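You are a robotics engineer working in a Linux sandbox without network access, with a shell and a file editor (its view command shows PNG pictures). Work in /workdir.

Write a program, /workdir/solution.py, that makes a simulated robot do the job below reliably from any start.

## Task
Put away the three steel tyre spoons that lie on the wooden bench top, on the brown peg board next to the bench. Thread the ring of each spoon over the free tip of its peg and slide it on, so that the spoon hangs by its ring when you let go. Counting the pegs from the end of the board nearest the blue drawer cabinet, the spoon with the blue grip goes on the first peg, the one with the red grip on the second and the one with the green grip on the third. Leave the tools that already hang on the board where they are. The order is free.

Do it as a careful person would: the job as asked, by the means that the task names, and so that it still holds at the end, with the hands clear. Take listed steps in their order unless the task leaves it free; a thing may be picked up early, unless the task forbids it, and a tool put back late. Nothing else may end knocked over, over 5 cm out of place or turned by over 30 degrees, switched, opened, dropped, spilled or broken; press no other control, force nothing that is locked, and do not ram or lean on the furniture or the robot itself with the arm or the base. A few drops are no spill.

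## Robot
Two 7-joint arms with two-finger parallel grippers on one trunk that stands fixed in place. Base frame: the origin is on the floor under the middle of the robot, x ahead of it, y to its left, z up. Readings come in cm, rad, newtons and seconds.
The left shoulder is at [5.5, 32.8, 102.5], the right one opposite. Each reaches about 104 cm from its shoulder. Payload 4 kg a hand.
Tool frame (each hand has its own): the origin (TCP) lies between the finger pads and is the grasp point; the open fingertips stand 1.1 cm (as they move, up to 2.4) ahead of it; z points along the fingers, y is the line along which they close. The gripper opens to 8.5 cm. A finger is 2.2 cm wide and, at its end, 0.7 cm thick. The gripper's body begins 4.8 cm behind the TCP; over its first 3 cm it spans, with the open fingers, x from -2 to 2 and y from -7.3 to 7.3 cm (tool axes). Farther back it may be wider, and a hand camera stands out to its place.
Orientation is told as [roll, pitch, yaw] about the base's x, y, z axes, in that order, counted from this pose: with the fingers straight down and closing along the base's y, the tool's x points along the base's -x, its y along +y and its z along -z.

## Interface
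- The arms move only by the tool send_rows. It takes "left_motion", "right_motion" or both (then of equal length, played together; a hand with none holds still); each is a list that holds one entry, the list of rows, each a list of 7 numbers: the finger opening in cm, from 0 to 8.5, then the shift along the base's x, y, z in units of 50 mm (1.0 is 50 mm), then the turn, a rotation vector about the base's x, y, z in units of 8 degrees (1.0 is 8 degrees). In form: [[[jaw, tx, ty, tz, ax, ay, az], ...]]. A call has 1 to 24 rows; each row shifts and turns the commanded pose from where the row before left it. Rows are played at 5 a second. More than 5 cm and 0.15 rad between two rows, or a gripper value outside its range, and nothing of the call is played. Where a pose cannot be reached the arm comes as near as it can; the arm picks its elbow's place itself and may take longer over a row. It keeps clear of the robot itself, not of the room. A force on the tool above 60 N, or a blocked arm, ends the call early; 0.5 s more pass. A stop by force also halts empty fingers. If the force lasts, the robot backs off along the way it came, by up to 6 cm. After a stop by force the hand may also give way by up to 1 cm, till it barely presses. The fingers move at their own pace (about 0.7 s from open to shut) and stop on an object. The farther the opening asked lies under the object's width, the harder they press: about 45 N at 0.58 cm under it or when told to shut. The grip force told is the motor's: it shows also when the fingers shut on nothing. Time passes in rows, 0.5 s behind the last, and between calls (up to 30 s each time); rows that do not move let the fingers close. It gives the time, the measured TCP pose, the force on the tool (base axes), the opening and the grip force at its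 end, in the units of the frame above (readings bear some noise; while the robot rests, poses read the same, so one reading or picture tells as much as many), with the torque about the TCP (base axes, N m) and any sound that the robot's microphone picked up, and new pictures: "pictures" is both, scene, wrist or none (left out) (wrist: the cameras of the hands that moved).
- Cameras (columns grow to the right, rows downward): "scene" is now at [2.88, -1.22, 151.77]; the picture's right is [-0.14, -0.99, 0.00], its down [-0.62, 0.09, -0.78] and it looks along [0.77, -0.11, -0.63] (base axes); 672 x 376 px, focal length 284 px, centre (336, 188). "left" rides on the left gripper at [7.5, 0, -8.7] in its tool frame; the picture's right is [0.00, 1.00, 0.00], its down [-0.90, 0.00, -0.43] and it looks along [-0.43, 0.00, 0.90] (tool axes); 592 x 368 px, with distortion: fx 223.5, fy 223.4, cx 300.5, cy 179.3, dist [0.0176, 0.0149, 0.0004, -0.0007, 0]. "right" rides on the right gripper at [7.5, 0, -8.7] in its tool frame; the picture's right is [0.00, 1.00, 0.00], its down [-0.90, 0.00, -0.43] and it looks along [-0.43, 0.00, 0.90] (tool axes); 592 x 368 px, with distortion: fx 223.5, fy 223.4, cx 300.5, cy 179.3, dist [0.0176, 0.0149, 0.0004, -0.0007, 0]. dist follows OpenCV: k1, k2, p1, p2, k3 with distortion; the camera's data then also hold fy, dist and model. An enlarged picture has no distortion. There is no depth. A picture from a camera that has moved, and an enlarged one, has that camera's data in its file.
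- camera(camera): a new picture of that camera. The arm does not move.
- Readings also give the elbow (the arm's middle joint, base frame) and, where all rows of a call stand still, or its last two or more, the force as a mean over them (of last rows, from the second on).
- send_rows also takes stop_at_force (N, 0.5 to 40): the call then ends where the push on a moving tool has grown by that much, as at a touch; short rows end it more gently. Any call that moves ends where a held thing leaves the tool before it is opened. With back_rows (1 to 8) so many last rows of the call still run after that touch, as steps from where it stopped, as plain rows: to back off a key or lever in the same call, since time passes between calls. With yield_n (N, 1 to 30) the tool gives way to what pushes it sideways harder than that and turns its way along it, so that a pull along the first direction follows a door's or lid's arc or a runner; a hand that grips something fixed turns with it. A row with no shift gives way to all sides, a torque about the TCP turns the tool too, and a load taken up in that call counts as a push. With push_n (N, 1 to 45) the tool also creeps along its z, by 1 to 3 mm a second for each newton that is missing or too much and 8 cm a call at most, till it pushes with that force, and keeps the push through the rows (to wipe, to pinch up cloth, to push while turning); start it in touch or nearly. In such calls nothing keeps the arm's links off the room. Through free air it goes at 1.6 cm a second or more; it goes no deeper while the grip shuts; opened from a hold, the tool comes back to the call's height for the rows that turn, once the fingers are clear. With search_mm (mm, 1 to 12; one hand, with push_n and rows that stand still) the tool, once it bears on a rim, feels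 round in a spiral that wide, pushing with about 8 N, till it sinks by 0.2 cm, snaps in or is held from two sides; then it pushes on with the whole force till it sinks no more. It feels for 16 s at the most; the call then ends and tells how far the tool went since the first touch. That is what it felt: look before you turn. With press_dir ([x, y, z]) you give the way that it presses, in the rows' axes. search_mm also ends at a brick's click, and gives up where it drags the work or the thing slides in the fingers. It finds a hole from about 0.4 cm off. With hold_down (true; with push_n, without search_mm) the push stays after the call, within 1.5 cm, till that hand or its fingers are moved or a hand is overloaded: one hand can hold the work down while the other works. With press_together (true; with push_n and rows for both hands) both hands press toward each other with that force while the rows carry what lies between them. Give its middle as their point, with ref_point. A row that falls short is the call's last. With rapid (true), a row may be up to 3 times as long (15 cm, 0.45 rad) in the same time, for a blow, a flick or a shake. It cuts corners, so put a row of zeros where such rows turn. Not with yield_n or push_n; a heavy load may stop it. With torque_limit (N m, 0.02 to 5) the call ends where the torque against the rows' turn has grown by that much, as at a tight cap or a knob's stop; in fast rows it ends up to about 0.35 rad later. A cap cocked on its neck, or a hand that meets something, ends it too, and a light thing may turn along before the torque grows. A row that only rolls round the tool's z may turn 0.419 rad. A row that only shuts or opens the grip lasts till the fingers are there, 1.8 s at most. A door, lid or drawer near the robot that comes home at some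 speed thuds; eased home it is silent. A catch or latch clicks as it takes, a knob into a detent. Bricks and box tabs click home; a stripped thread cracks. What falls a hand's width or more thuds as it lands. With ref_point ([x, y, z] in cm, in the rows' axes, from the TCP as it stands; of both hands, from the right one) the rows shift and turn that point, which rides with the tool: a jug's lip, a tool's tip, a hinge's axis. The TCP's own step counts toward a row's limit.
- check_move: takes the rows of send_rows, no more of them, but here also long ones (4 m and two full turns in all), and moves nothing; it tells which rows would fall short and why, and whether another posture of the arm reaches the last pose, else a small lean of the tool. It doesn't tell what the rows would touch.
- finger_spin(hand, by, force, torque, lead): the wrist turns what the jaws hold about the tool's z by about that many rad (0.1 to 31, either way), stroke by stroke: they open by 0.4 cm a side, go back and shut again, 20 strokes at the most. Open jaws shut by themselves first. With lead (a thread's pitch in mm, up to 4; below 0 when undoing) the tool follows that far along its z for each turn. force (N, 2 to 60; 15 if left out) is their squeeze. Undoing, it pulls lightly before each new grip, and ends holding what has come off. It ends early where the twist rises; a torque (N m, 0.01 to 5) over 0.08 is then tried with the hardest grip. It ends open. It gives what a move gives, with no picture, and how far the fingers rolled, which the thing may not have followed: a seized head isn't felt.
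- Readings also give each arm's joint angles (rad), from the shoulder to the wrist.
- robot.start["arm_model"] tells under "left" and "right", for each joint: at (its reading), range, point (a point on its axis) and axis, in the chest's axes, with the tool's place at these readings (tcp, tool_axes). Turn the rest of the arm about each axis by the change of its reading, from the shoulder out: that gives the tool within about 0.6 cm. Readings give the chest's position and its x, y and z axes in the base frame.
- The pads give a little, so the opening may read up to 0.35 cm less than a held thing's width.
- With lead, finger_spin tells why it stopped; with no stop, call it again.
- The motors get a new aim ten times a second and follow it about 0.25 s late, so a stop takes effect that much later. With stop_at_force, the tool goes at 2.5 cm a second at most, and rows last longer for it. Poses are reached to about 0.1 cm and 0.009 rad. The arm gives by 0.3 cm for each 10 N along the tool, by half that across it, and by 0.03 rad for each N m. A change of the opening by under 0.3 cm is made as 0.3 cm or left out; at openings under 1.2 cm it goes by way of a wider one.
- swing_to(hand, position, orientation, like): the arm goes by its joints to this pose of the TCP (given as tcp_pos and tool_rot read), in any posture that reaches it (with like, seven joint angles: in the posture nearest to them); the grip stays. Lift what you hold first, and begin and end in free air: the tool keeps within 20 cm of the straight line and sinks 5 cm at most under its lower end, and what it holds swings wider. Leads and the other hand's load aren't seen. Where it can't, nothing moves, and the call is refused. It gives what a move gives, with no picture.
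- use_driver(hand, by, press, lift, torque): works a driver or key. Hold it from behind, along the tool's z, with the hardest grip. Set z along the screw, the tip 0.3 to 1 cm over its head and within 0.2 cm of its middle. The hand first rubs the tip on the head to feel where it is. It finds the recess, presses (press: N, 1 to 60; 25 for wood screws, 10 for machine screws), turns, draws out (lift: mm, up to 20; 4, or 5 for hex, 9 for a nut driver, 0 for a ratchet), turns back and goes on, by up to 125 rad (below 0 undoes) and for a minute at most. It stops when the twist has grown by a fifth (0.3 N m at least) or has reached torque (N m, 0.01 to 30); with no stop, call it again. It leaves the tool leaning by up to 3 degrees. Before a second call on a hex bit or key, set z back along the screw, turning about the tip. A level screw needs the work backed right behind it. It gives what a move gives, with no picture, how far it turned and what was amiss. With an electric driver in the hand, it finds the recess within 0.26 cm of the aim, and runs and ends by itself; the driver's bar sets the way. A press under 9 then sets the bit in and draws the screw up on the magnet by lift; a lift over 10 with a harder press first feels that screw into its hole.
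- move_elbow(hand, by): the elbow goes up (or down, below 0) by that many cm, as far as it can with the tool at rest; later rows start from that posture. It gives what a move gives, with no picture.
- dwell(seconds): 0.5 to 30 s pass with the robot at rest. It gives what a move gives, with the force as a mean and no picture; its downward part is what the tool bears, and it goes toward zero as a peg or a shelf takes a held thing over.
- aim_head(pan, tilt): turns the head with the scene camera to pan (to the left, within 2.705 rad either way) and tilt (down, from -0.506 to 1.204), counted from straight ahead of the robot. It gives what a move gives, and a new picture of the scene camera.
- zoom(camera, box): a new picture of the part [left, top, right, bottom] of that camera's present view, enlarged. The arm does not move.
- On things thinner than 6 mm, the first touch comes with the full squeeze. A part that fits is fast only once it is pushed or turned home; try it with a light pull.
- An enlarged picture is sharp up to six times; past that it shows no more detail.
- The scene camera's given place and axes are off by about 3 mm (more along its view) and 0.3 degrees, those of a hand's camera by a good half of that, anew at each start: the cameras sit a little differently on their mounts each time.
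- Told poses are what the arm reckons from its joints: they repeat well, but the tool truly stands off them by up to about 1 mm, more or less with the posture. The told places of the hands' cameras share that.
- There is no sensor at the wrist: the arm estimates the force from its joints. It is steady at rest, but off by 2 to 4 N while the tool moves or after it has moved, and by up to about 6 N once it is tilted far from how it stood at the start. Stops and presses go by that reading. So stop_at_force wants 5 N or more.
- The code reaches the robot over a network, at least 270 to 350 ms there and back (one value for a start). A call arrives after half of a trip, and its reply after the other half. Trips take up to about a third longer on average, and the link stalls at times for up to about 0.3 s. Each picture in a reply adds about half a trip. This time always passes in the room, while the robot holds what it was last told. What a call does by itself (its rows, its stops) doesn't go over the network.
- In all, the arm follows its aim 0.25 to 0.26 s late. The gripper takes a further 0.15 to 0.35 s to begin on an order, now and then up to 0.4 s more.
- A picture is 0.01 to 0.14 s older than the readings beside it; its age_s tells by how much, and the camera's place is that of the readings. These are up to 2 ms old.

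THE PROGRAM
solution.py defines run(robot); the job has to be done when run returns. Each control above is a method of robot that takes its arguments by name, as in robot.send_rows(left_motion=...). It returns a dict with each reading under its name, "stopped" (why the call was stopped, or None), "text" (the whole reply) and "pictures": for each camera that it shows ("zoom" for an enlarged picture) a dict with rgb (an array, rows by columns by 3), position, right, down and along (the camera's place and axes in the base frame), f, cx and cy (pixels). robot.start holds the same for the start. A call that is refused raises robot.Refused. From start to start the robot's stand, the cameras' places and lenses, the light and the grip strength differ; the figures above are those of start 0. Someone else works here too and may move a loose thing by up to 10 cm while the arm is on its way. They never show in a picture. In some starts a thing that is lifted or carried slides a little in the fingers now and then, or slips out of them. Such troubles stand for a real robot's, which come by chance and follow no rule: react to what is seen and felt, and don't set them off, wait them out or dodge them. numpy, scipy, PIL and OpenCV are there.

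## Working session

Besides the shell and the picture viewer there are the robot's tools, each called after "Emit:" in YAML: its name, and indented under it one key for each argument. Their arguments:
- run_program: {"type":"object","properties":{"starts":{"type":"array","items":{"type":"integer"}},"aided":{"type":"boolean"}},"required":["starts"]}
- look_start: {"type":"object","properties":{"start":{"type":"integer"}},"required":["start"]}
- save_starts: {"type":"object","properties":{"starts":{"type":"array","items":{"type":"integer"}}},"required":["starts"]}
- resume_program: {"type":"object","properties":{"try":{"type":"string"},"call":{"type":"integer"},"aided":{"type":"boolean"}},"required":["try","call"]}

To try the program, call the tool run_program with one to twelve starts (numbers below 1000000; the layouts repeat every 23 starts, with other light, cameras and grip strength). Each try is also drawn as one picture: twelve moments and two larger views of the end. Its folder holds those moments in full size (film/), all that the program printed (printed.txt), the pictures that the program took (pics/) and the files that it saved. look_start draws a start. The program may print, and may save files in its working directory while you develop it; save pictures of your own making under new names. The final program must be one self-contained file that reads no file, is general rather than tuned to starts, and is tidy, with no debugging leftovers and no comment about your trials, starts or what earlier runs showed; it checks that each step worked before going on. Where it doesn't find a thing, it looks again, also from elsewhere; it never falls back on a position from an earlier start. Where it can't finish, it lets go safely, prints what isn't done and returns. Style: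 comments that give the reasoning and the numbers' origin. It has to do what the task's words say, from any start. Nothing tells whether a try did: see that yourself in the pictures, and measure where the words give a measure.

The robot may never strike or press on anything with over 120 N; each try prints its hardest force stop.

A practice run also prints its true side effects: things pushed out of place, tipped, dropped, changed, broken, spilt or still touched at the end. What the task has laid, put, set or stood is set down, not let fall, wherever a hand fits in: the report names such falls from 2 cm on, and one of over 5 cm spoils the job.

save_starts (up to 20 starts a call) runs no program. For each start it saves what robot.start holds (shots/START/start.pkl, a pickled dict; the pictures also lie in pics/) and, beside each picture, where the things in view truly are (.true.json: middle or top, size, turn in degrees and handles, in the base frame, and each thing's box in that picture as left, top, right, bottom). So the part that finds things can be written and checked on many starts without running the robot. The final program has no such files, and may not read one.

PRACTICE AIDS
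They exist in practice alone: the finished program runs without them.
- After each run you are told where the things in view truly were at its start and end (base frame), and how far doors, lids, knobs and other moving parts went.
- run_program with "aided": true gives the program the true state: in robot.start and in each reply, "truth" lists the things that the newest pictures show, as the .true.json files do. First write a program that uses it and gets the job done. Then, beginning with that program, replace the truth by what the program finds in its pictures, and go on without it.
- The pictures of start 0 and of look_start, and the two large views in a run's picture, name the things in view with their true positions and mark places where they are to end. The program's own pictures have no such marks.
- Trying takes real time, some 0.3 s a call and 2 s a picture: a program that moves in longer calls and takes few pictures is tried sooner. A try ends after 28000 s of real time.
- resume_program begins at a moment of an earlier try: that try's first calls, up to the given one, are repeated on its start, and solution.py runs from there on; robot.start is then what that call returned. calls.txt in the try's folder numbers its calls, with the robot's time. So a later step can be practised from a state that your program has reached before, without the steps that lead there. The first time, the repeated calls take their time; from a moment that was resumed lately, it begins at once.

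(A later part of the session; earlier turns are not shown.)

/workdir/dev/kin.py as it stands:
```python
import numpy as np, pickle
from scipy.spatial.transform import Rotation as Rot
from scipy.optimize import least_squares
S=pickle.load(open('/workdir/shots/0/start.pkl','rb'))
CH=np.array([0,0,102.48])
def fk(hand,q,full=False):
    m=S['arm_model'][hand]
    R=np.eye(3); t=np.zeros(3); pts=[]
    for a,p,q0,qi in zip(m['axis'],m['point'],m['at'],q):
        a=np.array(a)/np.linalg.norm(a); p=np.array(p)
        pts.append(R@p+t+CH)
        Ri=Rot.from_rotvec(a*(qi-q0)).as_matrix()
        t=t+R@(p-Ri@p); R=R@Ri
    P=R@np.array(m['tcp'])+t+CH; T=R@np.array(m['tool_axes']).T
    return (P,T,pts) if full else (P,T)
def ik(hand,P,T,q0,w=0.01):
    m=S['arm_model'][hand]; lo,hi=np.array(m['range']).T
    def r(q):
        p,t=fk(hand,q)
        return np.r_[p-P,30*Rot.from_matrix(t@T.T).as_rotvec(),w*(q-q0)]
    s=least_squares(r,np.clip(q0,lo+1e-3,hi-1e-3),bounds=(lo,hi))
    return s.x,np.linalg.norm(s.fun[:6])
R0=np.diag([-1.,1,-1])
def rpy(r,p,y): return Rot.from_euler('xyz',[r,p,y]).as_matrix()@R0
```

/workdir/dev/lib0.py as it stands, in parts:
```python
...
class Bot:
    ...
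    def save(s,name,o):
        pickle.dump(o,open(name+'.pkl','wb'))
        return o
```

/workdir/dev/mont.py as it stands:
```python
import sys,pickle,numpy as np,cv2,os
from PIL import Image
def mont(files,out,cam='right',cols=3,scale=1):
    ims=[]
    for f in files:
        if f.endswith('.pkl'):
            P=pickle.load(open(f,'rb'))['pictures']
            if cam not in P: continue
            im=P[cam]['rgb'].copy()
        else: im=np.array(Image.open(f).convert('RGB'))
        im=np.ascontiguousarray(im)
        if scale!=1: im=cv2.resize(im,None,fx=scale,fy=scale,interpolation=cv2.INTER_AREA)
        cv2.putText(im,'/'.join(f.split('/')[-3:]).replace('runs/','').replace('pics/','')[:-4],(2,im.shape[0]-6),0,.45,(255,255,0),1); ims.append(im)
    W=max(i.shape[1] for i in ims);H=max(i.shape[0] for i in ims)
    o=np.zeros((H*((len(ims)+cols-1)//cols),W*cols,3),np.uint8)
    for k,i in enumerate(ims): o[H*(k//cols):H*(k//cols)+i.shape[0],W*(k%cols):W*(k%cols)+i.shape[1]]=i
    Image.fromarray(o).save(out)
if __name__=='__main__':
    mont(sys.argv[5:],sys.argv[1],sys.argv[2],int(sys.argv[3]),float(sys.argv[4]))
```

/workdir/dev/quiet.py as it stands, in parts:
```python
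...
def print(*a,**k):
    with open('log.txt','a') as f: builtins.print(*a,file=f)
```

View /tmp/a.png

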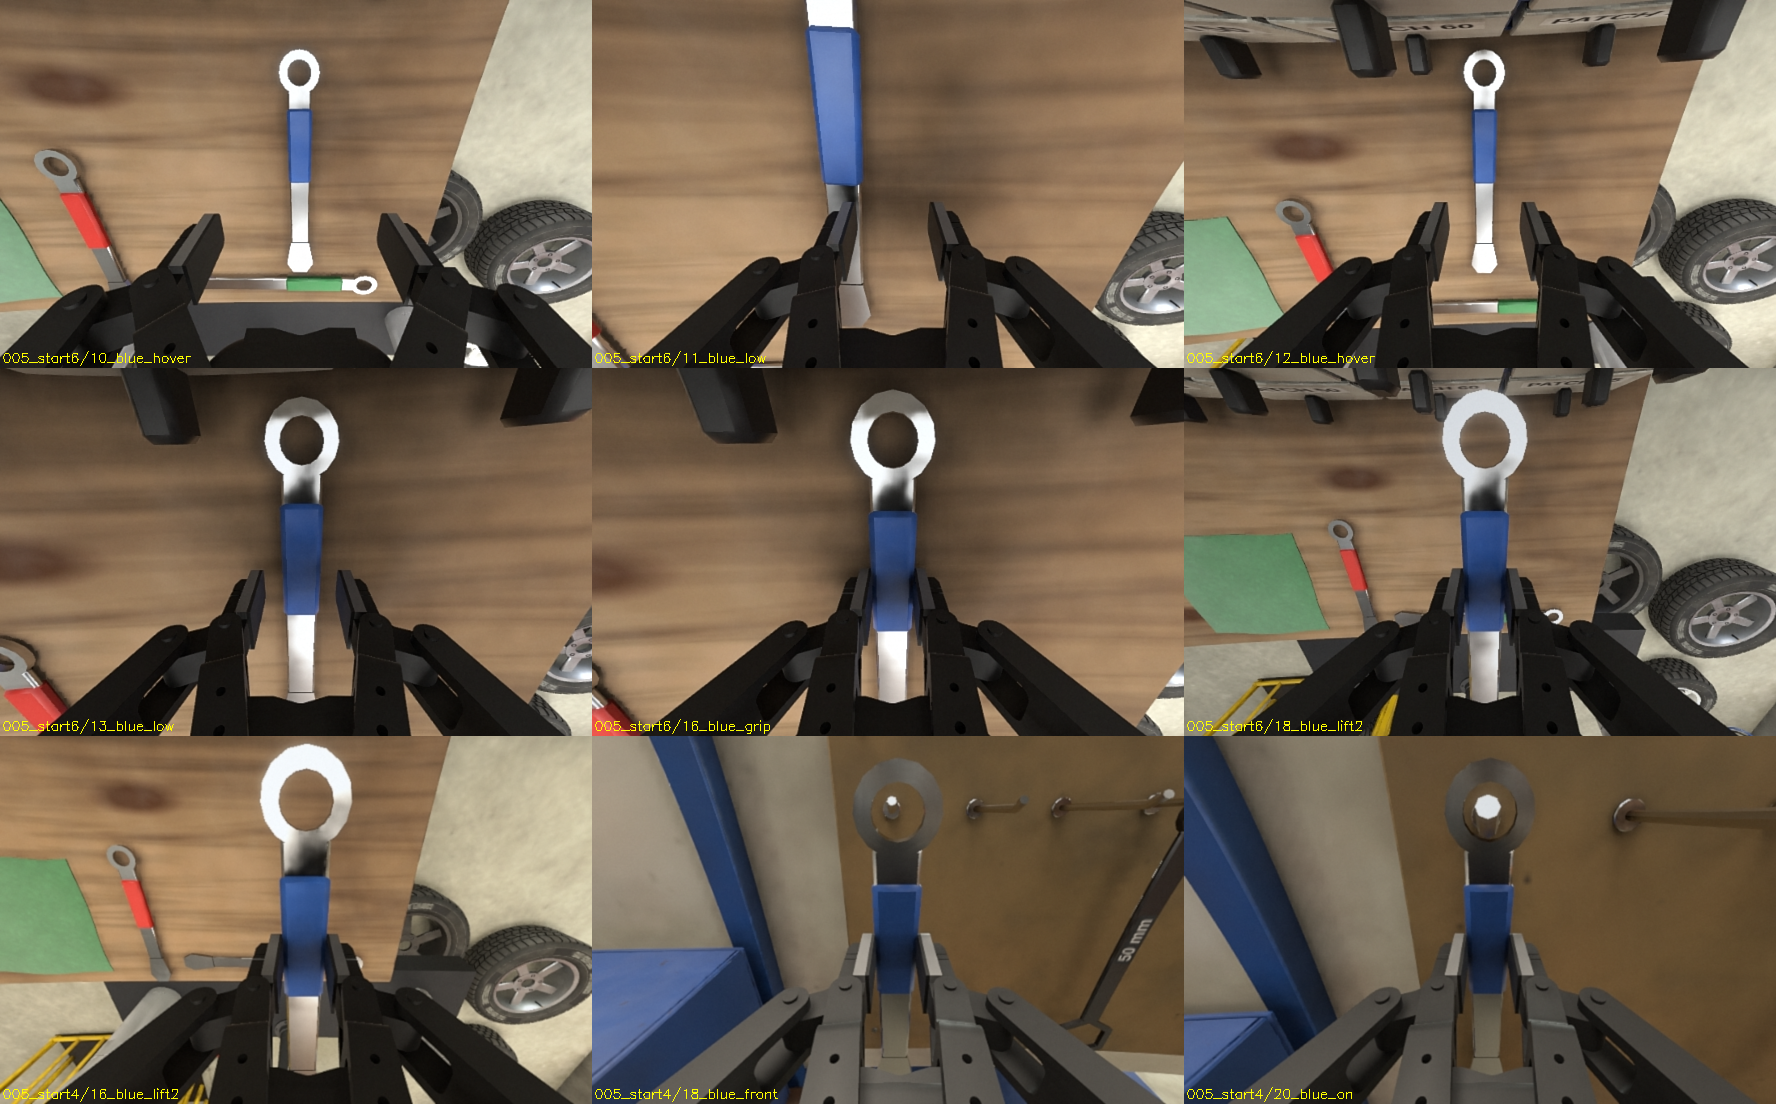

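View /tmp/b.png

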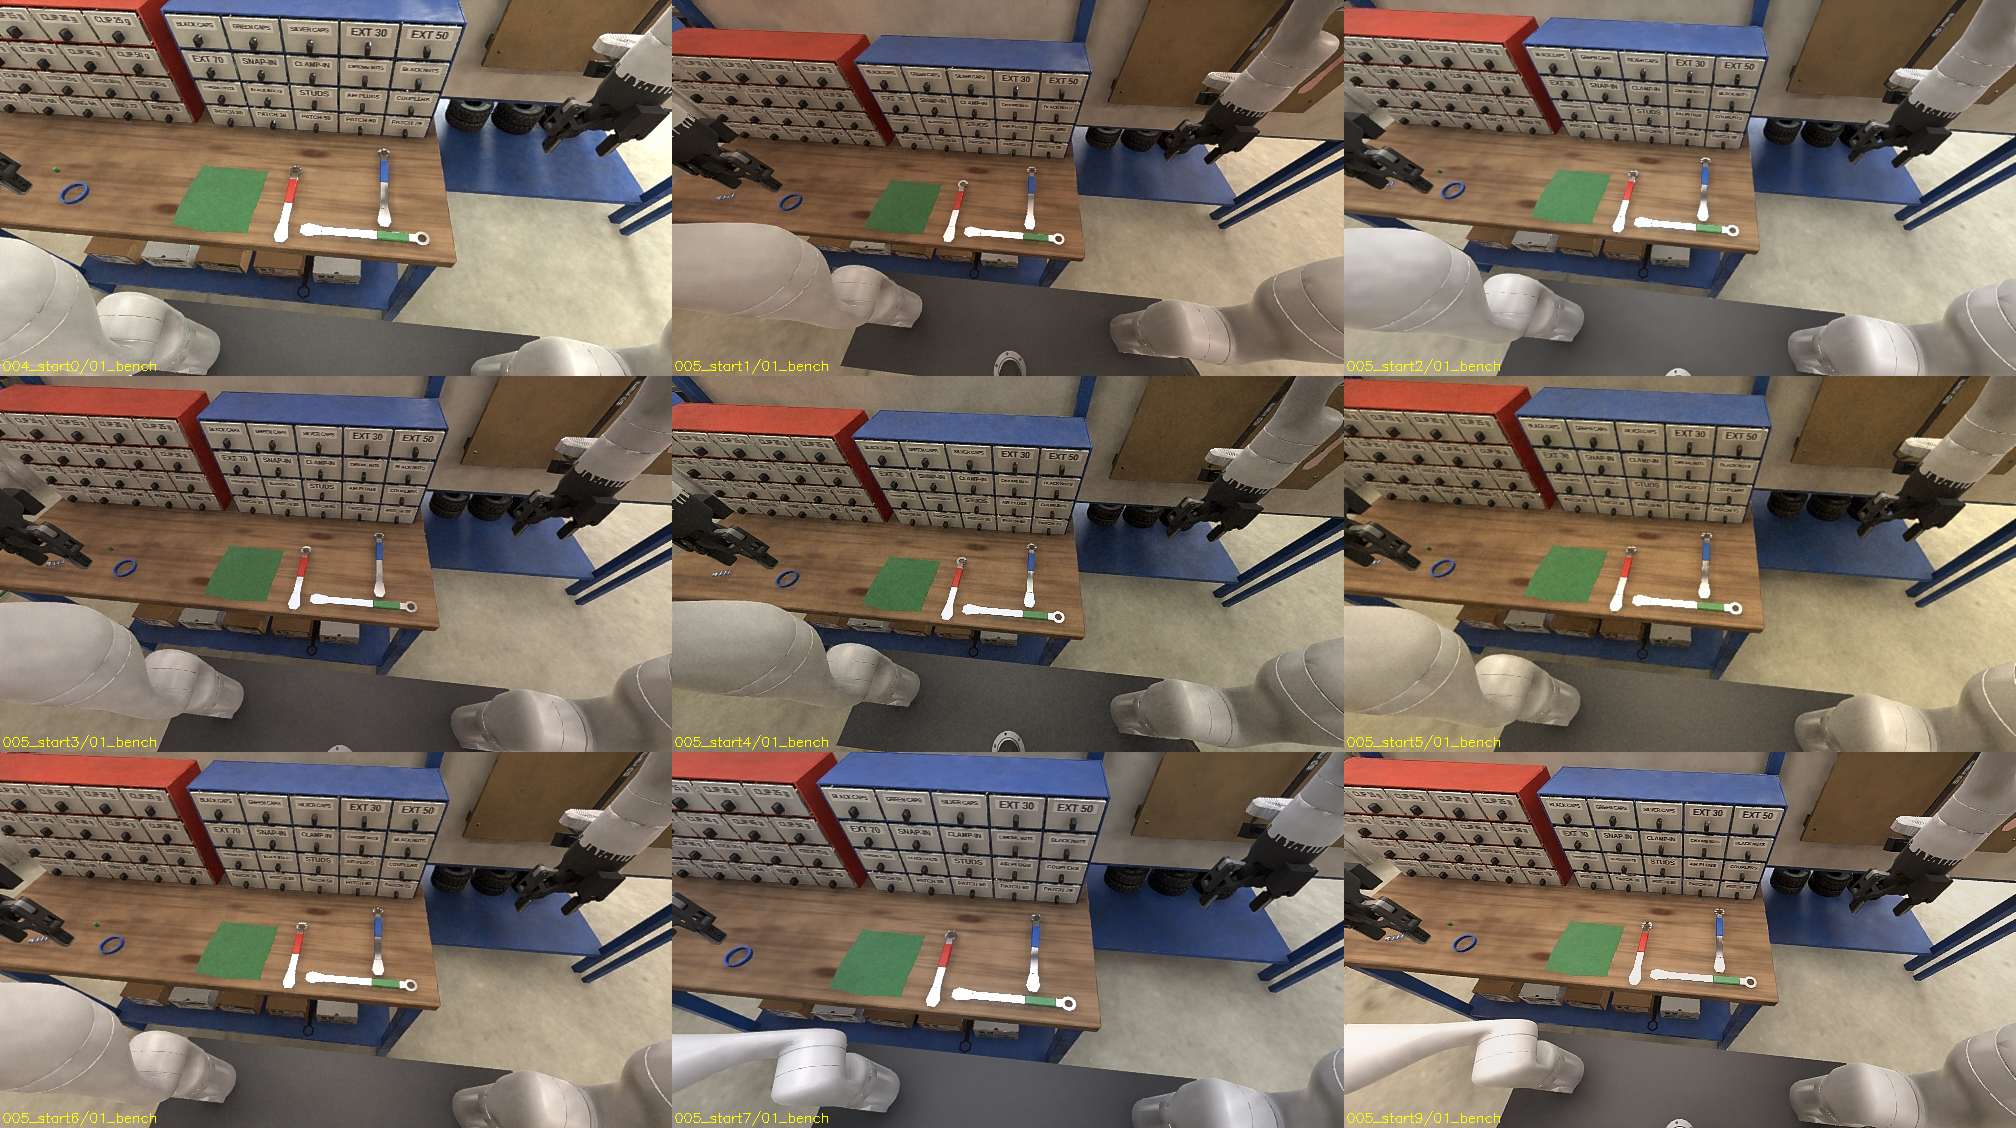

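```bash
cd /workdir
cat > /tmp/a.py <<'EOF'
import pickle,glob,numpy as np,sys,cv2
sys.path.insert(0,'/workdir/dev')
from lib0 import *
LEN={'blue':26.3,'red':23.8,'green':31.3}
def proj(p,P):
    Q=(P-p['position'])@np.array([p['right'],p['down'],p['along']]).T
    K=np.array([[p['f'],0,p['cx']],[0,p.get('fy',p['f']),p['cy']],[0,0,1]])
    return cv2.projectPoints(Q.reshape(-1,1,3),np.zeros(3),np.zeros(3),K,np.array(p.get('dist',[0.]*5)))[0].reshape(-1,2)
def col(p,P):
    uv=proj(p,np.array(P)).round().astype(int); ok=(uv[:,0]>=0)&(uv[:,0]<p['rgb'].shape[1])&(uv[:,1]>=0)&(uv[:,1]<p['rgb'].shape[0])
    return np.median(p['rgb'][uv[ok,1],uv[ok,0]],0)
st={}
for d in sorted(glob.glob('runs/00[45]_*')):
  for c in LEN:
    for f in glob.glob(d+'/01_*.pkl')+glob.glob(d+f'/*{c}_hover.pkl')+glob.glob(d+f'/*{c}_grip.pkl')+glob.glob(d+f'/*{c}_near.pkl'):
        o=pickle.load(open(f,'rb')); s=f.split('_')[-1][:-4]
        t=[t for t in o.get('truth',[]) if t['name']=='kart tyre spoon' and abs(t['size'][2]-LEN[c])<.3][0]
        p=o['pictures']['scene' if s=='bench' else 'right']
        if s=='near': u=np.array([0,0,1.]); n=np.array([-1.,0,0])
        else: a=np.radians(t['yaw']-90); u=np.array([np.cos(a),np.sin(a),0]); n=np.array([0,0,1.])
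        v=np.cross(n,u); r=np.array(t['centre'])+u*(LEN[c]/2-1.8)
        for nm,P in dict(grip=[r-u*k+n*.5 for k in np.linspace(4,9,9)],gripend=[r-u*k+n*.5 for k in np.linspace(9.5,10,3)],bg=[r+v*w-u*k-n*.5 for k in (0,1,2) for w in(-3,3)],steel=[r-u*k+n*.25 for k in np.linspace(12,15,9)]).items():
            x=col(p,P); l=np.log(x+10)
            st.setdefault((s,nm,c if 'grip' in nm else ''),[]).append([l[2]-l[0],l[0]-l[1],l[1]-l[2],x.mean()])
for k,v in sorted(st.items()):
    v=np.array(v); print(k,'B/R',v[:,0].min().round(2),v[:,0].max().round(2),'R/G',v[:,1].min().round(2),v[:,1].max().round(2),'G/B',v[:,2].min().round(2),v[:,2].max().round(2),'I',int(v[:,3].min()),int(v[:,3].max()))
EOF
python3 /tmp/a.py; python3 - <<'EOF'
import pickle,glob,numpy as np,cv2
from PIL import Image
ims=[]
for d,n in [('004_start0','blue_grip'),('004_start0','green_near'),('005_start3','green_near'),('005_start5','red_near'),('005_start7','red_grip'),('005_start1','blue_near'),('005_start2','green_rest'),('005_start9','red_rest')]:
    f=glob.glob(f'/workdir/runs/{d}/*{n}.pkl')[-1]
    ims.append(cv2.resize(pickle.load(open(f,'rb'))['pictures']['right']['rgb'][0:300,250:350],None,fx=2.4,fy=2.4,interpolation=cv2.INTER_CUBIC))
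Image.fromarray(np.hstack(ims)).save('/tmp/a.png')
EOF
```

```text
('bench', 'bg', '') B/R -0.65 -0.37 R/G 0.2 0.31 G/B 0.17 0.38 I 82 131
('bench', 'grip', 'blue') B/R 0.77 1.04 R/G -0.51 -0.31 G/B -0.55 -0.4 I 88 125
('bench', 'grip', 'green') B/R -0.16 0.11 R/G -0.41 -0.26 G/B 0.26 0.46 I 101 145
('bench', 'grip', 'red') B/R -1.29 -0.92 R/G 0.86 1.06 G/B 0.02 0.24 I 98 130
('bench', 'gripend', 'blue') B/R 0.6 0.94 R/G -0.44 -0.2 G/B -0.52 -0.39 I 81 125
('bench', 'gripend', 'green') B/R -0.16 0.11 R/G -0.36 -0.25 G/B 0.25 0.43 I 100 147
('bench', 'gripend', 'red') B/R -1.2 -0.83 R/G 0.78 0.98 G/B 0.0 0.23 I 100 141
('bench', 'steel', '') B/R -0.22 0.03 R/G -0.02 0.13 G/B -0.02 0.15 I 88 255
('grip', 'bg', '') B/R -0.62 -0.39 R/G 0.2 0.3 G/B 0.18 0.33 I 73 170
('grip', 'grip', 'blue') B/R 0.53 0.76 R/G -0.28 -0.15 G/B -0.5 -0.3 I 67 92
('grip', 'grip', 'green') B/R -0.07 0.15 R/G -0.58 -0.45 G/B 0.37 0.56 I 63 90
('grip', 'grip', 'red') B/R -1.11 -0.89 R/G 0.86 1.01 G/B 0.03 0.16 I 64 98
('grip', 'gripend', 'blue') B/R 0.38 0.73 R/G -0.25 -0.08 G/B -0.48 -0.29 I 83 122
('grip', 'gripend', 'green') B/R -0.03 0.13 R/G -0.56 -0.46 G/B 0.37 0.51 I 77 118
('grip', 'gripend', 'red') B/R -1.04 -0.86 R/G 0.78 0.92 G/B 0.01 0.15 I 79 118
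('grip', 'steel', '') B/R -0.19 0.0 R/G -0.01 0.08 G/B -0.02 0.11 I 140 254
('hover', 'bg', '') B/R -0.61 -0.38 R/G 0.19 0.29 G/B 0.17 0.32 I 80 173
('hover', 'grip', 'blue') B/R 0.59 0.76 R/G -0.29 -0.23 G/B -0.47 -0.36 I 109 165
('hover', 'grip', 'green') B/R -0.09 0.11 R/G -0.42 -0.31 G/B 0.3 0.45 I 112 180
('hover', 'grip', 'red') B/R -1.13 -0.75 R/G 0.75 1.0 G/B 0.0 0.14 I 106 158
('hover', 'gripend', 'blue') B/R 0.58 0.79 R/G -0.29 -0.22 G/B -0.49 -0.36 I 112 168
('hover', 'gripend', 'green') B/R -0.05 0.13 R/G -0.45 -0.32 G/B 0.32 0.43 I 115 183
('hover', 'gripend', 'red') B/R -1.12 -0.87 R/G 0.78 0.98 G/B 0.01 0.17 I 109 156
('hover', 'steel', '') B/R -0.15 0.02 R/G -0.0 0.08 G/B -0.04 0.08 I 156 252
('near', 'bg', '') B/R -0.66 -0.47 R/G 0.16 0.28 G/B 0.28 0.4 I 81 129
('near', 'grip', 'blue') B/R 0.76 1.03 R/G -0.47 -0.31 G/B -0.57 -0.43 I 48 87
('near', 'grip', 'green') B/R -0.1 0.11 R/G -0.56 -0.49 G/B 0.43 0.62 I 51 72
('near', 'grip', 'red') B/R -1.44 -1.28 R/G 1.11 1.24 G/B 0.08 0.24 I 52 87
('near', 'gripend', 'blue') B/R 0.7 0.86 R/G -0.4 -0.29 G/B -0.52 -0.41 I 51 82
('near', 'gripend', 'green') B/R -0.21 0.06 R/G -0.47 -0.31 G/B 0.4 0.56 I 46 65
('near', 'gripend', 'red') B/R -1.42 -1.17 R/G 1.02 1.2 G/B 0.11 0.22 I 52 84
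('near', 'steel', '') B/R -0.32 -0.08 R/G 0.01 0.12 G/B 0.04 0.2 I 58 106
```

View /tmp/a.png

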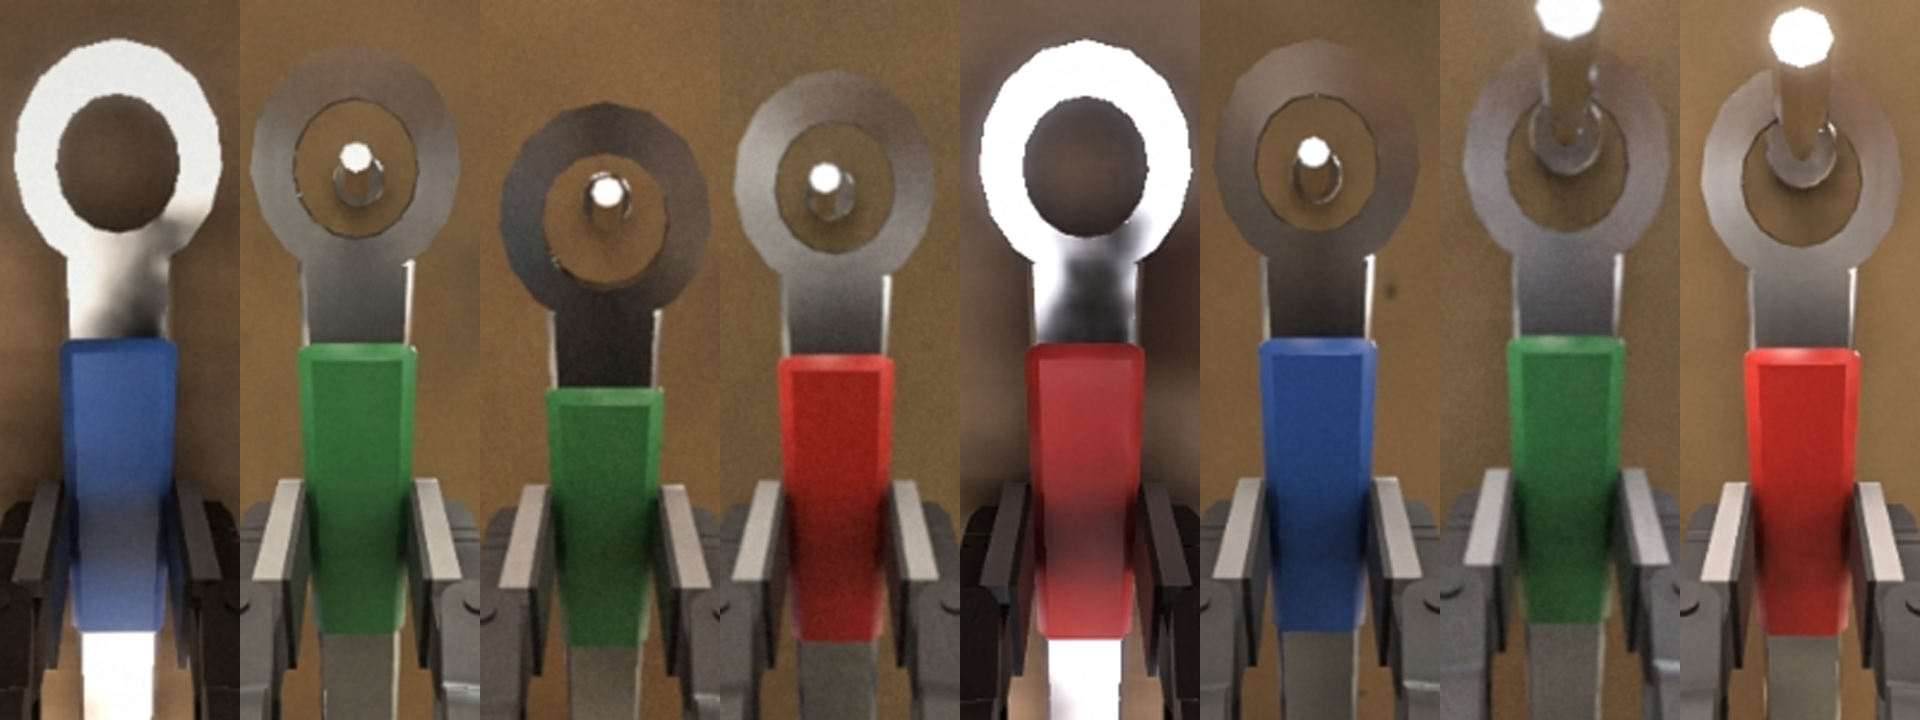

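Emit:
save_starts:
  starts: [12,13,14,15,16,17,18,19,20,21,22,23,24,25,26,27,28,29,30,31]

```text
shots/12: start.pkl, pics/000_scene.true.json, pics/000_right.true.json, pics/000_left.true.json
shots/13: start.pkl, pics/000_scene.true.json, pics/000_right.true.json, pics/000_left.true.json
shots/14: start.pkl, pics/000_scene.true.json, pics/000_right.true.json, pics/000_left.true.json
shots/15: start.pkl, pics/000_scene.true.json, pics/000_right.true.json, pics/000_left.true.json
shots/16: start.pkl, pics/000_scene.true.json, pics/000_right.true.json, pics/000_left.true.json
shots/17: start.pkl, pics/000_scene.true.json, pics/000_right.true.json, pics/000_left.true.json
shots/18: start.pkl, pics/000_scene.true.json, pics/000_right.true.json, pics/000_left.true.json
shots/19: start.pkl, pics/000_scene.true.json, pics/000_right.true.json, pics/000_left.true.json
shots/20: start.pkl, pics/000_scene.true.json, pics/000_right.true.json, pics/000_left.true.json
shots/21: start.pkl, pics/000_scene.true.json, pics/000_right.true.json, pics/000_left.true.json
shots/22: start.pkl, pics/000_scene.true.json, pics/000_right.true.json, pics/000_left.true.json
shots/23: start.pkl, pics/000_scene.true.json, pics/000_right.true.json, pics/000_left.true.json
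shots/24: start.pkl, pics/000_scene.true.json, pics/000_right.true.json, pics/000_left.true.json
shots/25: start.pkl, pics/000_scene.true.json, pics/000_right.true.json, pics/000_left.true.json
shots/26: start.pkl, pics/000_scene.true.json, pics/000_right.true.json, pics/000_left.true.json
shots/27: start.pkl, pics/000_scene.true.json, pics/000_right.true.json, pics/000_left.true.json
shots/28: start.pkl, pics/000_scene.true.json, pics/000_right.true.json, pics/000_left.true.json
shots/29: start.pkl, pics/000_scene.true.json, pics/000_right.true.json, pics/000_left.true.json
shots/30: start.pkl, pics/000_scene.true.json, pics/000_right.true.json, pics/000_left.true.json
shots/31: start.pkl, pics/000_scene.true.json, pics/000_right.true.json, pics/000_left.true.json
```

```bash
cd /workdir; cat > /tmp/a.py <<'EOF'
import sys,json,glob; sys.path.insert(0,'/workdir/dev')
from kin import *
np.set_printoptions(precision=2,suppress=True,linewidth=150)
post={}; lay={}
for i in range(32):
    s=pickle.load(open(f'shots/{i}/start.pkl','rb'))
    post.setdefault((tuple(np.round(s['right_joint angles'],0)),tuple(np.round(s['left_joint angles'],0))),[]).append(i)
    T=json.load(open(f'shots/{i}/pics/000_scene.true.json'))['things']
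    lay.setdefault(tuple(sorted(tuple(t['centre']) for t in T if 'spoon' in t['name'] and t['centre'][2]<90)),[]).append(i)
for k,v in lay.items(): print(k,v)
qh,e=ik('right',np.array([40,-38,115.]),rpy(0,0,np.pi),np.array([0,.1,0,1.5,0,1.5,0.]));print(qh,e)
for k,v in post.items():
    s=pickle.load(open(f'shots/{v[0]}/start.pkl','rb')); q0=np.array(s['right_joint angles']); print(v,q0,s['left_joint angles'],s['right_tcp_pos'],s['left_tcp_pos'])
    print(np.array([np.r_[fk('right',q0+(qh-q0)*t)[0],(fk('right',q0+(qh-q0)*t)[0]+fk('right',q0+(qh-q0)*t)[1]@[9.5,0,-9])] for t in np.linspace(0,1,6)]))
ql,e=ik('left',np.array([30,50,115.]),rpy(0,0,np.pi),np.array([0,.1,0,1.5,0,1.5,0.]));print(ql,e,fk('left',ql,True)[2][3])
qf,e=ik('right',np.array([50,-40,132.]),np.array([[0,0,1.],[0,-1,0],[1,0,0]]),np.array([0,-.3,0,2.3,0,-.5,0.]));print(qf,e,fk('right',qf,True)[2][3])
print(np.array([np.r_[fk('right',qh+(qf-qh)*t)[0],(fk('right',qh+(qf-qh)*t)[0]+fk('right',qh+(qf-qh)*t)[1]@[-22,0,2])] for t in np.linspace(0,1,6)]))
EOF
python3 /tmp/a.py
```

```text
((33.0, -3.1, 86.5), (40.9, 17.0, 86.5), (48.6, -8.0, 86.5)) [0, 3, 6, 9, 12, 15, 23, 26, 29]
((28.0, 1.9, 86.5), (35.9, 22.0, 86.5), (43.6, -3.0, 86.5)) [1, 4, 7, 10, 13, 16, 18, 20, 24, 27, 30]
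((33.0, 1.9, 86.5), (40.9, 22.0, 86.5), (48.6, -3.0, 86.5)) [2, 5, 8, 11, 14, 17, 19, 21, 22, 25, 28, 31]
[-0.09  0.07  0.07  1.45 -0.    1.62  0.16] 1.3631238531495423e-06
[0, 1, 2, 3, 4, 5, 6, 8, 10, 11, 13, 14, 15, 16, 17, 18, 20, 21, 22, 23, 24, 25, 26, 27, 28, 29, 30, 31] [-1.92 -0.38 -1.33  1.57 -0.38  1.66 -2.57] [-1.859, -0.257, -1.456, 1.567, -0.253, 1.604, -2.742] [37.38, -33.53, 112.97] [37.32, 33.52, 112.94]
[[ 37.39 -33.51 112.97  27.88 -33.54 121.96]
 [ 35.78 -33.88 116.93  27.37 -39.59 125.16]
 [ 35.09 -35.31 118.92  31.11 -44.67 127.16]
 [ 35.76 -36.99 118.92  37.65 -46.53 127.67]
 [ 37.6  -38.04 117.34  44.62 -44.13 126.55]
 [ 40.   -38.   115.    49.5  -38.   124.  ]]
[7, 9, 12, 19] [-1.23  0.44 -1.77  1.57  0.43  1.66  2.62] [1.765, -0.419, 1.26, 1.621, 0.4, 1.649, 2.642] [37.36, -33.53, 112.94] [37.38, 33.54, 112.94]
[[ 37.39 -33.52 112.95  27.88 -33.53 121.94]
 [ 38.08 -33.66 110.41  31.33 -27.93 120.05]
 [ 38.63 -34.25 109.49  36.99 -24.8  118.39]
 [ 39.18 -35.17 110.11  43.36 -25.63 118.03]
 [ 39.69 -36.4  112.06  48.2  -30.46 120.03]
 [ 40.   -38.   115.    49.5  -38.   124.  ]]
[-0.26 -0.06  0.33  1.58  0.02  1.62  0.6 ] 4.642592027392158e-06 [  3.63  32.95 144.5 ]
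[ 0.37 -0.47  0.48  2.27  0.25 -0.26 -0.03] 1.1406113167074712e-05 [-11.33 -40.39 140.11]
[[ 40.   -38.   115.    18.   -38.   113.  ]
 [ 45.15 -40.13 114.97  24.84 -40.1  106.27]
 [ 49.37 -41.65 117.34  32.77 -42.21 102.77]
 [ 51.94 -42.09 121.47  40.71 -43.24 102.49]
 [ 52.28 -41.42 126.61  47.48 -42.54 105.07]
 [ 50.   -40.   132.    52.   -40.   110.  ]]
```

```bash
cd /workdir; cat > dev/p1.py <<'EOF'
"""Hang the three tyre spoons that lie on the bench on the first three pegs of the board.

The head camera finds a spoon and the right hand takes it from above by its coloured grip, with the
ring right in front of the hand's camera. Tipped forward, that hand holds the spoon upright and looks
through the ring at the peg. Ring and peg are thus measured by one camera, whose mounting error
cancels. Lengths are in cm, angles in rad and forces in N.
"""
import itertools
import warnings
from collections import namedtuple

import cv2
import numpy as np
from scipy import ndimage
from scipy.optimize import least_squares
from scipy.spatial.transform import Rotation

UP = np.array([0.0, 0.0, 1.0])

# Place of each spoon in the row of pegs, as the task gives it.
PEG_OF = {"blue": 0, "red": 1, "green": 2}

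# The spoons' measures, read off close pictures of the hand camera. Only their lengths differ.
HOLE_RADIUS, RING_RADIUS, STEEL_HALF = 1.07, 1.8, 0.25
GRIP_FROM, GRIP_TO = 3.1, 10.8          # the grip's two ends, counted from the ring's middle
GRIP_WIDTH, GRIP_HALF = 2.4, 0.5        # its width and half its thickness
SHAFT_WIDTH = 1.9

# The pegs' measures, found likewise: a level rod whose last centimetre is bent upward.
PEG_RADIUS, PEG_LENGTH, TIP_RISE, TIP_RUN = 0.3, 9.0, 0.5, 1.0
FLANGE_RADIUS = 0.9

# A spoon's pose: the ring's middle, and axes (columns) toward the ring, across, and into its face.
# These are the axes of a tool that holds the spoon squarely.
Spoon = namedtuple("Spoon", "ring axes")
# A peg: the middle of the tip's end face, and the level direction from there to the board.
Peg = namedtuple("Peg", "tip inward")


# ------------------------------------------------------------------------------------- geometry

def unit(vector):
    return vector / np.linalg.norm(vector, axis=-1, keepdims=True)


def wrap(angle):
    return (angle + np.pi) % (2 * np.pi) - np.pi


def heading_of(vector):
    return np.arctan2(vector[1], vector[0])


def level(heading):
    return np.array([np.cos(heading), np.sin(heading), 0.0])


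def frame(x_axis, z_axis):
    return np.column_stack([x_axis, np.cross(z_axis, x_axis), z_axis])


def flat(heading):
    """Axes of a tool that points down, or of a lying spoon, with camera or ring toward heading."""
    return frame(level(heading), -UP)


def upright(inward):
    """Axes of a tool that points along inward, or of a hanging spoon, with camera or ring on top."""
    return frame(UP, inward)


def turn(rotation_vector):
    return Rotation.from_rotvec(rotation_vector).as_matrix()


def crossing(rays):
    """The point nearest to all (origin, direction) rays."""
    across = [np.eye(3) - np.outer(way, way) for _, way in rays]
    return np.linalg.lstsq(sum(across), sum(a @ eye for a, (eye, _) in zip(across, rays)), rcond=None)[0]


class View:
    """A picture together with the camera that took it."""

    def __init__(self, picture):
        self.rgb = cv2.GaussianBlur(picture["rgb"].astype(np.float32), (0, 0), 0.7)
        # Ratios of colours don't change with the light's strength; the 10 calms the grain in shadows.
        self.log = np.log(self.rgb + 10)
        self.eye = np.array(picture["position"], float)
        self.axes = np.array([picture[name] for name in ("right", "down", "along")], float)
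        self.focal = np.array([picture["f"], picture.get("fy", picture["f"])], float)
        self.centre = np.array([picture["cx"], picture["cy"]], float)
        self.dist = np.array(picture.get("dist", np.zeros(5)), float)

    def _distort(self, point):
        k1, k2, p1, p2, k3 = self.dist
        x, y = point[..., 0], point[..., 1]
        r2 = x * x + y * y
        gain = 1 + r2 * (k1 + r2 * (k2 + r2 * k3))
        return np.stack([x * gain + 2 * p1 * x * y + p2 * (r2 + 2 * x * x),
                         y * gain + p1 * (r2 + 2 * y * y) + 2 * p2 * x * y], axis=-1)

    def depth(self, points):
        return (points - self.eye) @ self.axes[2]

    def pixels(self, points):
        local = (points - self.eye) @ self.axes.T
        return self._distort(local[..., :2] / np.maximum(local[..., 2:], 1e-3)) * self.focal + self.centre

    def rays(self, pixels):
        seen = (np.asarray(pixels, float) - self.centre) / self.focal
        point = seen
        for _ in range(8):
            point = point + seen - self._distort(point)
        return unit(point @ self.axes[:2] + self.axes[2])

    def on_level(self, pixels, height):
        """Where the rays through these pixels meet the level plane of that height."""
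        rays = self.rays(pixels)
        return self.eye + rays * (height - self.eye[2]) / np.minimum(rays[..., 2:], -1e-3)

    def sample(self, image, points):
        """The values of a one-channel image where the points show; NaN outside the picture."""
        pixels = self.pixels(points)
        return ndimage.map_coordinates(image, [pixels[..., 1], pixels[..., 0]], order=1, cval=np.nan)

    def greyness(self):
        """About 0 on steel, and -0.4 to -0.7 on wood, on the board and on coloured things."""
        return self.log.min(axis=2) - self.log.max(axis=2)


# --------------------------------------------------------------------------------------- spoons

def tint(image, colour):
    """By how much the grip's own colour channel outdoes the other two."""
    own = ("red", "green", "blue").index(colour)
    others = np.delete(image, own, axis=2)
    return image[..., own] - (others[..., 0] if colour == "blue" else others.max(axis=2))


# Log tints midway between a grip (blue 0.5 and more, red 0.75, green 0.25) and whatever comes
# nearest to it (steel 0.05, wood 0.35 for red).
TINT_LIMIT = {"blue": 0.28, "red": 0.56, "green": 0.13}


def outline():
    """Points on a spoon's visible edges in its own axes, their outward normals, and their part."""
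    edges = []
    for along in np.linspace(GRIP_FROM + 0.4, GRIP_TO - 0.4, 12):
        edges += [([-along, side * GRIP_WIDTH / 2, -0.25], [0, side, 0], "side") for side in (-1, 1)]
    for across in np.linspace(-0.7, 0.7, 8):
        edges.append(([-GRIP_FROM, across, -STEEL_HALF], [1, 0, 0], "end"))
        edges.append(([-GRIP_TO, across, -STEEL_HALF], [-1, 0, 0], "end"))
    for angle in np.linspace(-np.pi, np.pi, 20, endpoint=False):
        radial = level(angle)
        edges.append((HOLE_RADIUS * radial - STEEL_HALF * UP, radial, "ring"))
        if abs(angle) < 2.3:            # beyond that the neck joins the ring
            edges.append((RING_RADIUS * radial - STEEL_HALF * UP, radial, "ring"))
    return tuple(np.array(column) for column in zip(*edges))


EDGE_POINTS, EDGE_NORMALS, EDGE_PARTS = outline()


def edge_offsets(view, colour, spoon, reach):
    """How far along its normal each outline point is from the best edge in reach (NaN: none)."""
    steps = np.linspace(-reach, reach, 25)
    probes = spoon.ring + (EDGE_POINTS[:, None] + steps[:, None] * EDGE_NORMALS[:, None]) @ spoon.axes.T
    # The grip's edge is a fall of its tint. Steel mirrors the room, so its edge is any change.
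    grip = view.sample(tint(view.rgb, colour), probes)
    steel = np.stack([view.sample(view.rgb[..., channel], probes) for channel in range(3)], axis=-1)
    change = np.where((EDGE_PARTS == "ring")[:, None], np.linalg.norm(np.diff(steel, axis=1), axis=2),
                      -np.diff(grip, axis=1))
    change = np.clip(np.nan_to_num(change), 0, None)
    middles = (steps[1:] + steps[:-1]) / 2
    peak = np.argmax(change * np.exp(-0.5 * (middles / reach) ** 2), axis=1)
    strength = change[np.arange(len(peak)), peak]
    weight = change ** 2 * (np.abs(np.arange(len(middles)) - peak[:, None]) <= 2) + 1e-9
    offsets = weight @ middles / weight.sum(axis=1)
    # An edge is to be steeper than 3 grey levels a pixel, which the cameras' grain doesn't reach.
    stride = np.linalg.norm(view.pixels(probes[:, 13]) - view.pixels(probes[:, 12]), axis=1)
    return np.where((strength > 3 * stride) & (peak > 0) & (peak < len(middles) - 1), offsets, np.nan)


def fit_spoon(view, colour, guess, leeway):
    """Draw the outline of guess onto the picture's edges.

    leeway holds how far the guess may be off: three shifts and three turns in the spoon's axes,
    about the grip's middle. Returns the pose, and the share of each part's points that lie on an edge.
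    """
    pivot = np.array([-(GRIP_FROM + GRIP_TO) / 2, 0, 0])

    def pose(change):
        axes = guess.axes @ turn(change[3:])
        return Spoon(guess.ring + guess.axes @ (pivot + change[:3]) - axes @ pivot, axes)

    def shown(spoon, points):
        return view.pixels(spoon.ring + points @ spoon.axes.T)

    change = np.zeros(6)
    # The last reach stays under half the ring's width (0.73), so its two edges aren't mixed up.
    for reach in (0.8, 0.5, 0.3, 0.3):
        spoon = pose(change)
        offsets = edge_offsets(view, colour, spoon, reach)
        used = np.isfinite(offsets) & ((EDGE_PARTS != "ring") | (reach < 0.4))
        if used.sum() < 6:
            break
        points, normals = EDGE_POINTS[used], EDGE_NORMALS[used]
        found = shown(spoon, points + offsets[used, None] * normals)
        tangent = unit(shown(spoon, points + 0.1 * np.cross(UP, normals)) - shown(spoon, points))
        across = tangent[:, ::-1] * [1, -1]
        for _ in range(3):
            # Points that stay over about a pixel off belong to something else, and lose their say.
            def misses(trial):
                return np.sum((shown(pose(trial), points) - found) * across, axis=1)
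            weight = 1 / np.hypot(1, misses(change) / (8 * reach ** 2 + 0.3))
            change = least_squares(lambda trial: np.r_[weight * misses(trial), trial / leeway], change).x
    spoon = pose(change)
    close = max(0.15, view.depth(spoon.ring) / view.focal[0])
    on_edge = np.abs(edge_offsets(view, colour, spoon, 2 * close)) < close
    return spoon, {part: on_edge[EDGE_PARTS == part].mean() for part in ("side", "end", "ring")}


def steel_contrast(view, spoon):
    """How much greyer ring and shaft are than the hole and the ground beside them."""
    angles = np.linspace(0, 2 * np.pi, 12, endpoint=False)
    circle = np.array([level(angle) for angle in angles])
    shaft = np.array([[-along, 0, 0] for along in np.linspace(GRIP_TO + 1, GRIP_TO + 8, 12)])
    beside = np.array([0, 2.2, 0])
    greyness = view.greyness()

    def mean(points):
        values = view.sample(greyness, spoon.ring + points @ spoon.axes.T)
        return np.nanmean(values) if np.isfinite(values).any() else np.nan

    ring = mean(circle * (HOLE_RADIUS + RING_RADIUS) / 2) - mean(circle * HOLE_RADIUS / 3)
    return np.nansum([ring, mean(shaft) - mean(np.vstack([shaft + beside, shaft - beside]))])


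def find_spoon(view, colour, heights):
    """The spoon of that colour that lies flat between the two heights, or None.

    Laid back onto a level plane, its grip is a filled oblong of known proportions whose size tells
    how far down it is. The rag, the cabinets and the other coloured things fail these tests.
    """
    mask = (tint(view.log, colour) > TINT_LIMIT[colour]).astype(np.uint8)
    mask = cv2.morphologyEx(mask, cv2.MORPH_CLOSE, np.ones((3, 3), np.uint8))
    middle_height = np.mean(heights) + GRIP_HALF
    best, best_contrast = None, 0.15    # a spoon gives 0.3 to 0.9, bare wood about 0
    for contour in cv2.findContours(mask, cv2.RETR_EXTERNAL, cv2.CHAIN_APPROX_NONE)[0]:
        if len(contour) < 20:
            continue
        points = view.on_level(contour[:, 0], middle_height)[:, :2].astype(np.float32)
        centre, (length, width), degrees = cv2.minAreaRect(points)
        if length < width:
            length, width, degrees = width, length, degrees + 90
        if not 2.2 * width < length < 5.5 * width or cv2.contourArea(points) < 0.65 * length * width:
            continue
        middle = view.eye + (np.r_[centre, middle_height] - view.eye) * (GRIP_TO - GRIP_FROM) / length
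        # The size is good to about a tenth of the distance.
        height = np.clip(middle[2], *heights)
        if abs(height - middle[2]) > 0.15 * (view.eye[2] - height):
            continue
        middle = view.on_level(view.pixels(middle), height + STEEL_HALF) - STEEL_HALF * UP
        for heading in np.radians([degrees, degrees + 180]):
            spoon = Spoon(middle + level(heading) * (GRIP_FROM + GRIP_TO) / 2, flat(heading))
            contrast = steel_contrast(view, spoon)
            if contrast > best_contrast:
                best, best_contrast = spoon, contrast
    return best
EOF
cat > dev/t1.py <<'EOF'
import pickle,glob,numpy as np,sys,time
sys.path.insert(0,'/workdir/dev')
from p1 import *
from lib0 import from_rpy
LEN={'blue':26.3,'red':23.8,'green':31.3}
def true(o,c):
    t=[t for t in o.get('truth',[]) if t['name']=='kart tyre spoon' and abs(t['size'][2]-LEN[c])<.3][0]
    a=np.radians(t['yaw']-90); return Spoon(np.array(t['centre'])+level(a)*(LEN[c]/2-1.8),flat(a))
def rep(n,E):
    E=np.array(E); print(n,len(E),'\n mean',E.mean(0),'\n min ',E.min(0),'\n max ',E.max(0))
for st,cam,H in [('bench','scene',(70,100)),('bench','scene',(86.5,86.5)),('hover','right',(80,93)),('low','right',(86.5,86.5)),('grip','right',(86.5,86.5))]:
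    E=[];t0=time.time()
    for d in sorted(glob.glob('runs/00[45]_*')):
        for c in LEN:
            for f in glob.glob(d+('/01_*.pkl' if st=='bench' else f'/*{c}_{st}.pkl')):
                o=pickle.load(open(f,'rb')); v=View(o['pictures'][cam]); T=true(o,c)
                s=find_spoon(v,c,H)
                if s is None: print('none',f,c); continue
                s2,sup=fit_spoon(v,c,s,np.array([1,1,3 if H[0]!=H[1] else .3,.01,.01,.2]))
                e=lambda s:np.r_[T.axes.T@(s.ring-T.ring),np.degrees(wrap(heading_of(s.axes[:,0])-heading_of(T.axes[:,0])))]
                E.append(np.r_[e(s),steel_contrast(v,s),steel_contrast(v,Spoon(s.ring-s.axes[:,0]*13.9,s.axes@np.diag([-1,-1,1]))),e(s2),list(sup.values())])
    rep((st,H,round((time.time()-t0)/len(E),2)),E)
EOF
python3 dev/t1.py
```

```text
('bench', (70, 100), 0.15) 27 
 mean [ 1.15 -0.77  1.88  0.35  0.65  0.02  1.01 -0.57  1.39  0.28  1.    1.    0.86] 
 min  [-1.87 -2.66 -3.42 -1.62  0.48 -0.07 -1.14 -2.23 -2.31 -1.21  1.    1.    0.6 ] 
 max  [5.78 0.87 6.38 2.56 0.81 0.11 5.49 0.87 5.94 1.45 1.   1.   1.  ]
('bench', (86.5, 86.5), 0.15) 27 
 mean [ 0.3  -0.15  0.    0.35  0.69  0.01  0.28 -0.17 -0.    0.39  1.    1.    0.91] 
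 min  [-0.3  -0.83  0.   -1.62  0.55 -0.07 -0.29 -0.83 -0.04 -1.13  1.    1.    0.74] 
 max  [1.14 0.89 0.   2.56 1.   0.09 1.06 0.87 0.03 1.51 1.   1.   1.  ]
('hover', (80, 93), 0.13) 30 
 mean [ 0.1  -0.12 -0.25  0.03  0.84 -0.03  0.01 -0.13  0.01  0.04  1.    1.    1.  ] 
 min  [-0.18 -0.62 -0.77 -0.76  0.63 -0.07 -0.24 -0.49 -0.26 -0.41  1.    1.    1.  ] 
 max  [0.48 0.14 0.53 1.01 1.03 0.02 0.29 0.07 0.29 0.24 1.   1.   1.  ]
none runs/005_start7/25_red_low.pkl red
('low', (86.5, 86.5), 0.13) 29 
 mean [-0.46 -0.1   0.    6.31  0.82  0.01 -0.5  -0.1   0.07  6.22  1.    1.    0.94] 
 min  [-14.12  -0.42   0.    -0.65   0.36  -0.2  -14.05  -0.42  -0.25  -0.34   1.     1.     0.  ] 
 max  [  0.36   0.12   0.   179.68   1.03   0.2    0.26   0.12   0.33 179.58   1.     1.     1.  ]
('grip', (86.5, 86.5), 0.14) 27 
 mean [ 0.01 -0.07  0.   -0.1   0.62  0.04 -0.03 -0.12  0.1   0.13  0.88  1.    1.  ] 
 min  [-0.22 -0.7   0.   -4.56  0.31 -0.05 -0.27 -0.41 -0.19 -0.27  0.79  1.    1.  ] 
 max  [0.38 0.46 0.   4.73 0.87 0.14 0.24 0.14 0.34 0.63 1.   1.   1.  ]
```

```bash
cd /workdir; cat > /tmp/a.py <<'EOF'
import pickle,glob,numpy as np,sys
sys.path.insert(0,'/workdir/dev')
from p1 import *
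from PIL import Image
rows=[]
for d in ['005_start1','005_start4','005_start5','005_start7']:
    row=[]
    for n,(y0,y1) in [('03_far',(0,110)),('04_pegs',(50,160)),('09_pegs',(70,180))]:
        v=View(pickle.load(open(f'runs/{d}/{n}.pkl','rb'))['pictures']['right'])
        g=v.log[...,2]-v.log[...,0]
        bg=cv2.medianBlur(np.clip((g+1.5)*100,0,255).astype(np.uint8),41)/100-1.5
        c=np.clip(g-bg,0,None)*(bg<-.3)
        x0=230 if n!='09_pegs' else 150
        im=np.vstack([v.rgb[y0:y1,x0:x0+320],np.repeat(np.clip(c*500,0,255)[y0:y1,x0:x0+320,None],3,2)])
        row.append(cv2.resize(im,None,fx=2,fy=2,interpolation=cv2.INTER_CUBIC))
    rows.append(np.hstack(row))
Image.fromarray(np.clip(np.vstack(rows),0,255).astype(np.uint8)).save('/tmp/a.png')
EOF
python3 /tmp/a.py
```

```text
(no output)
```

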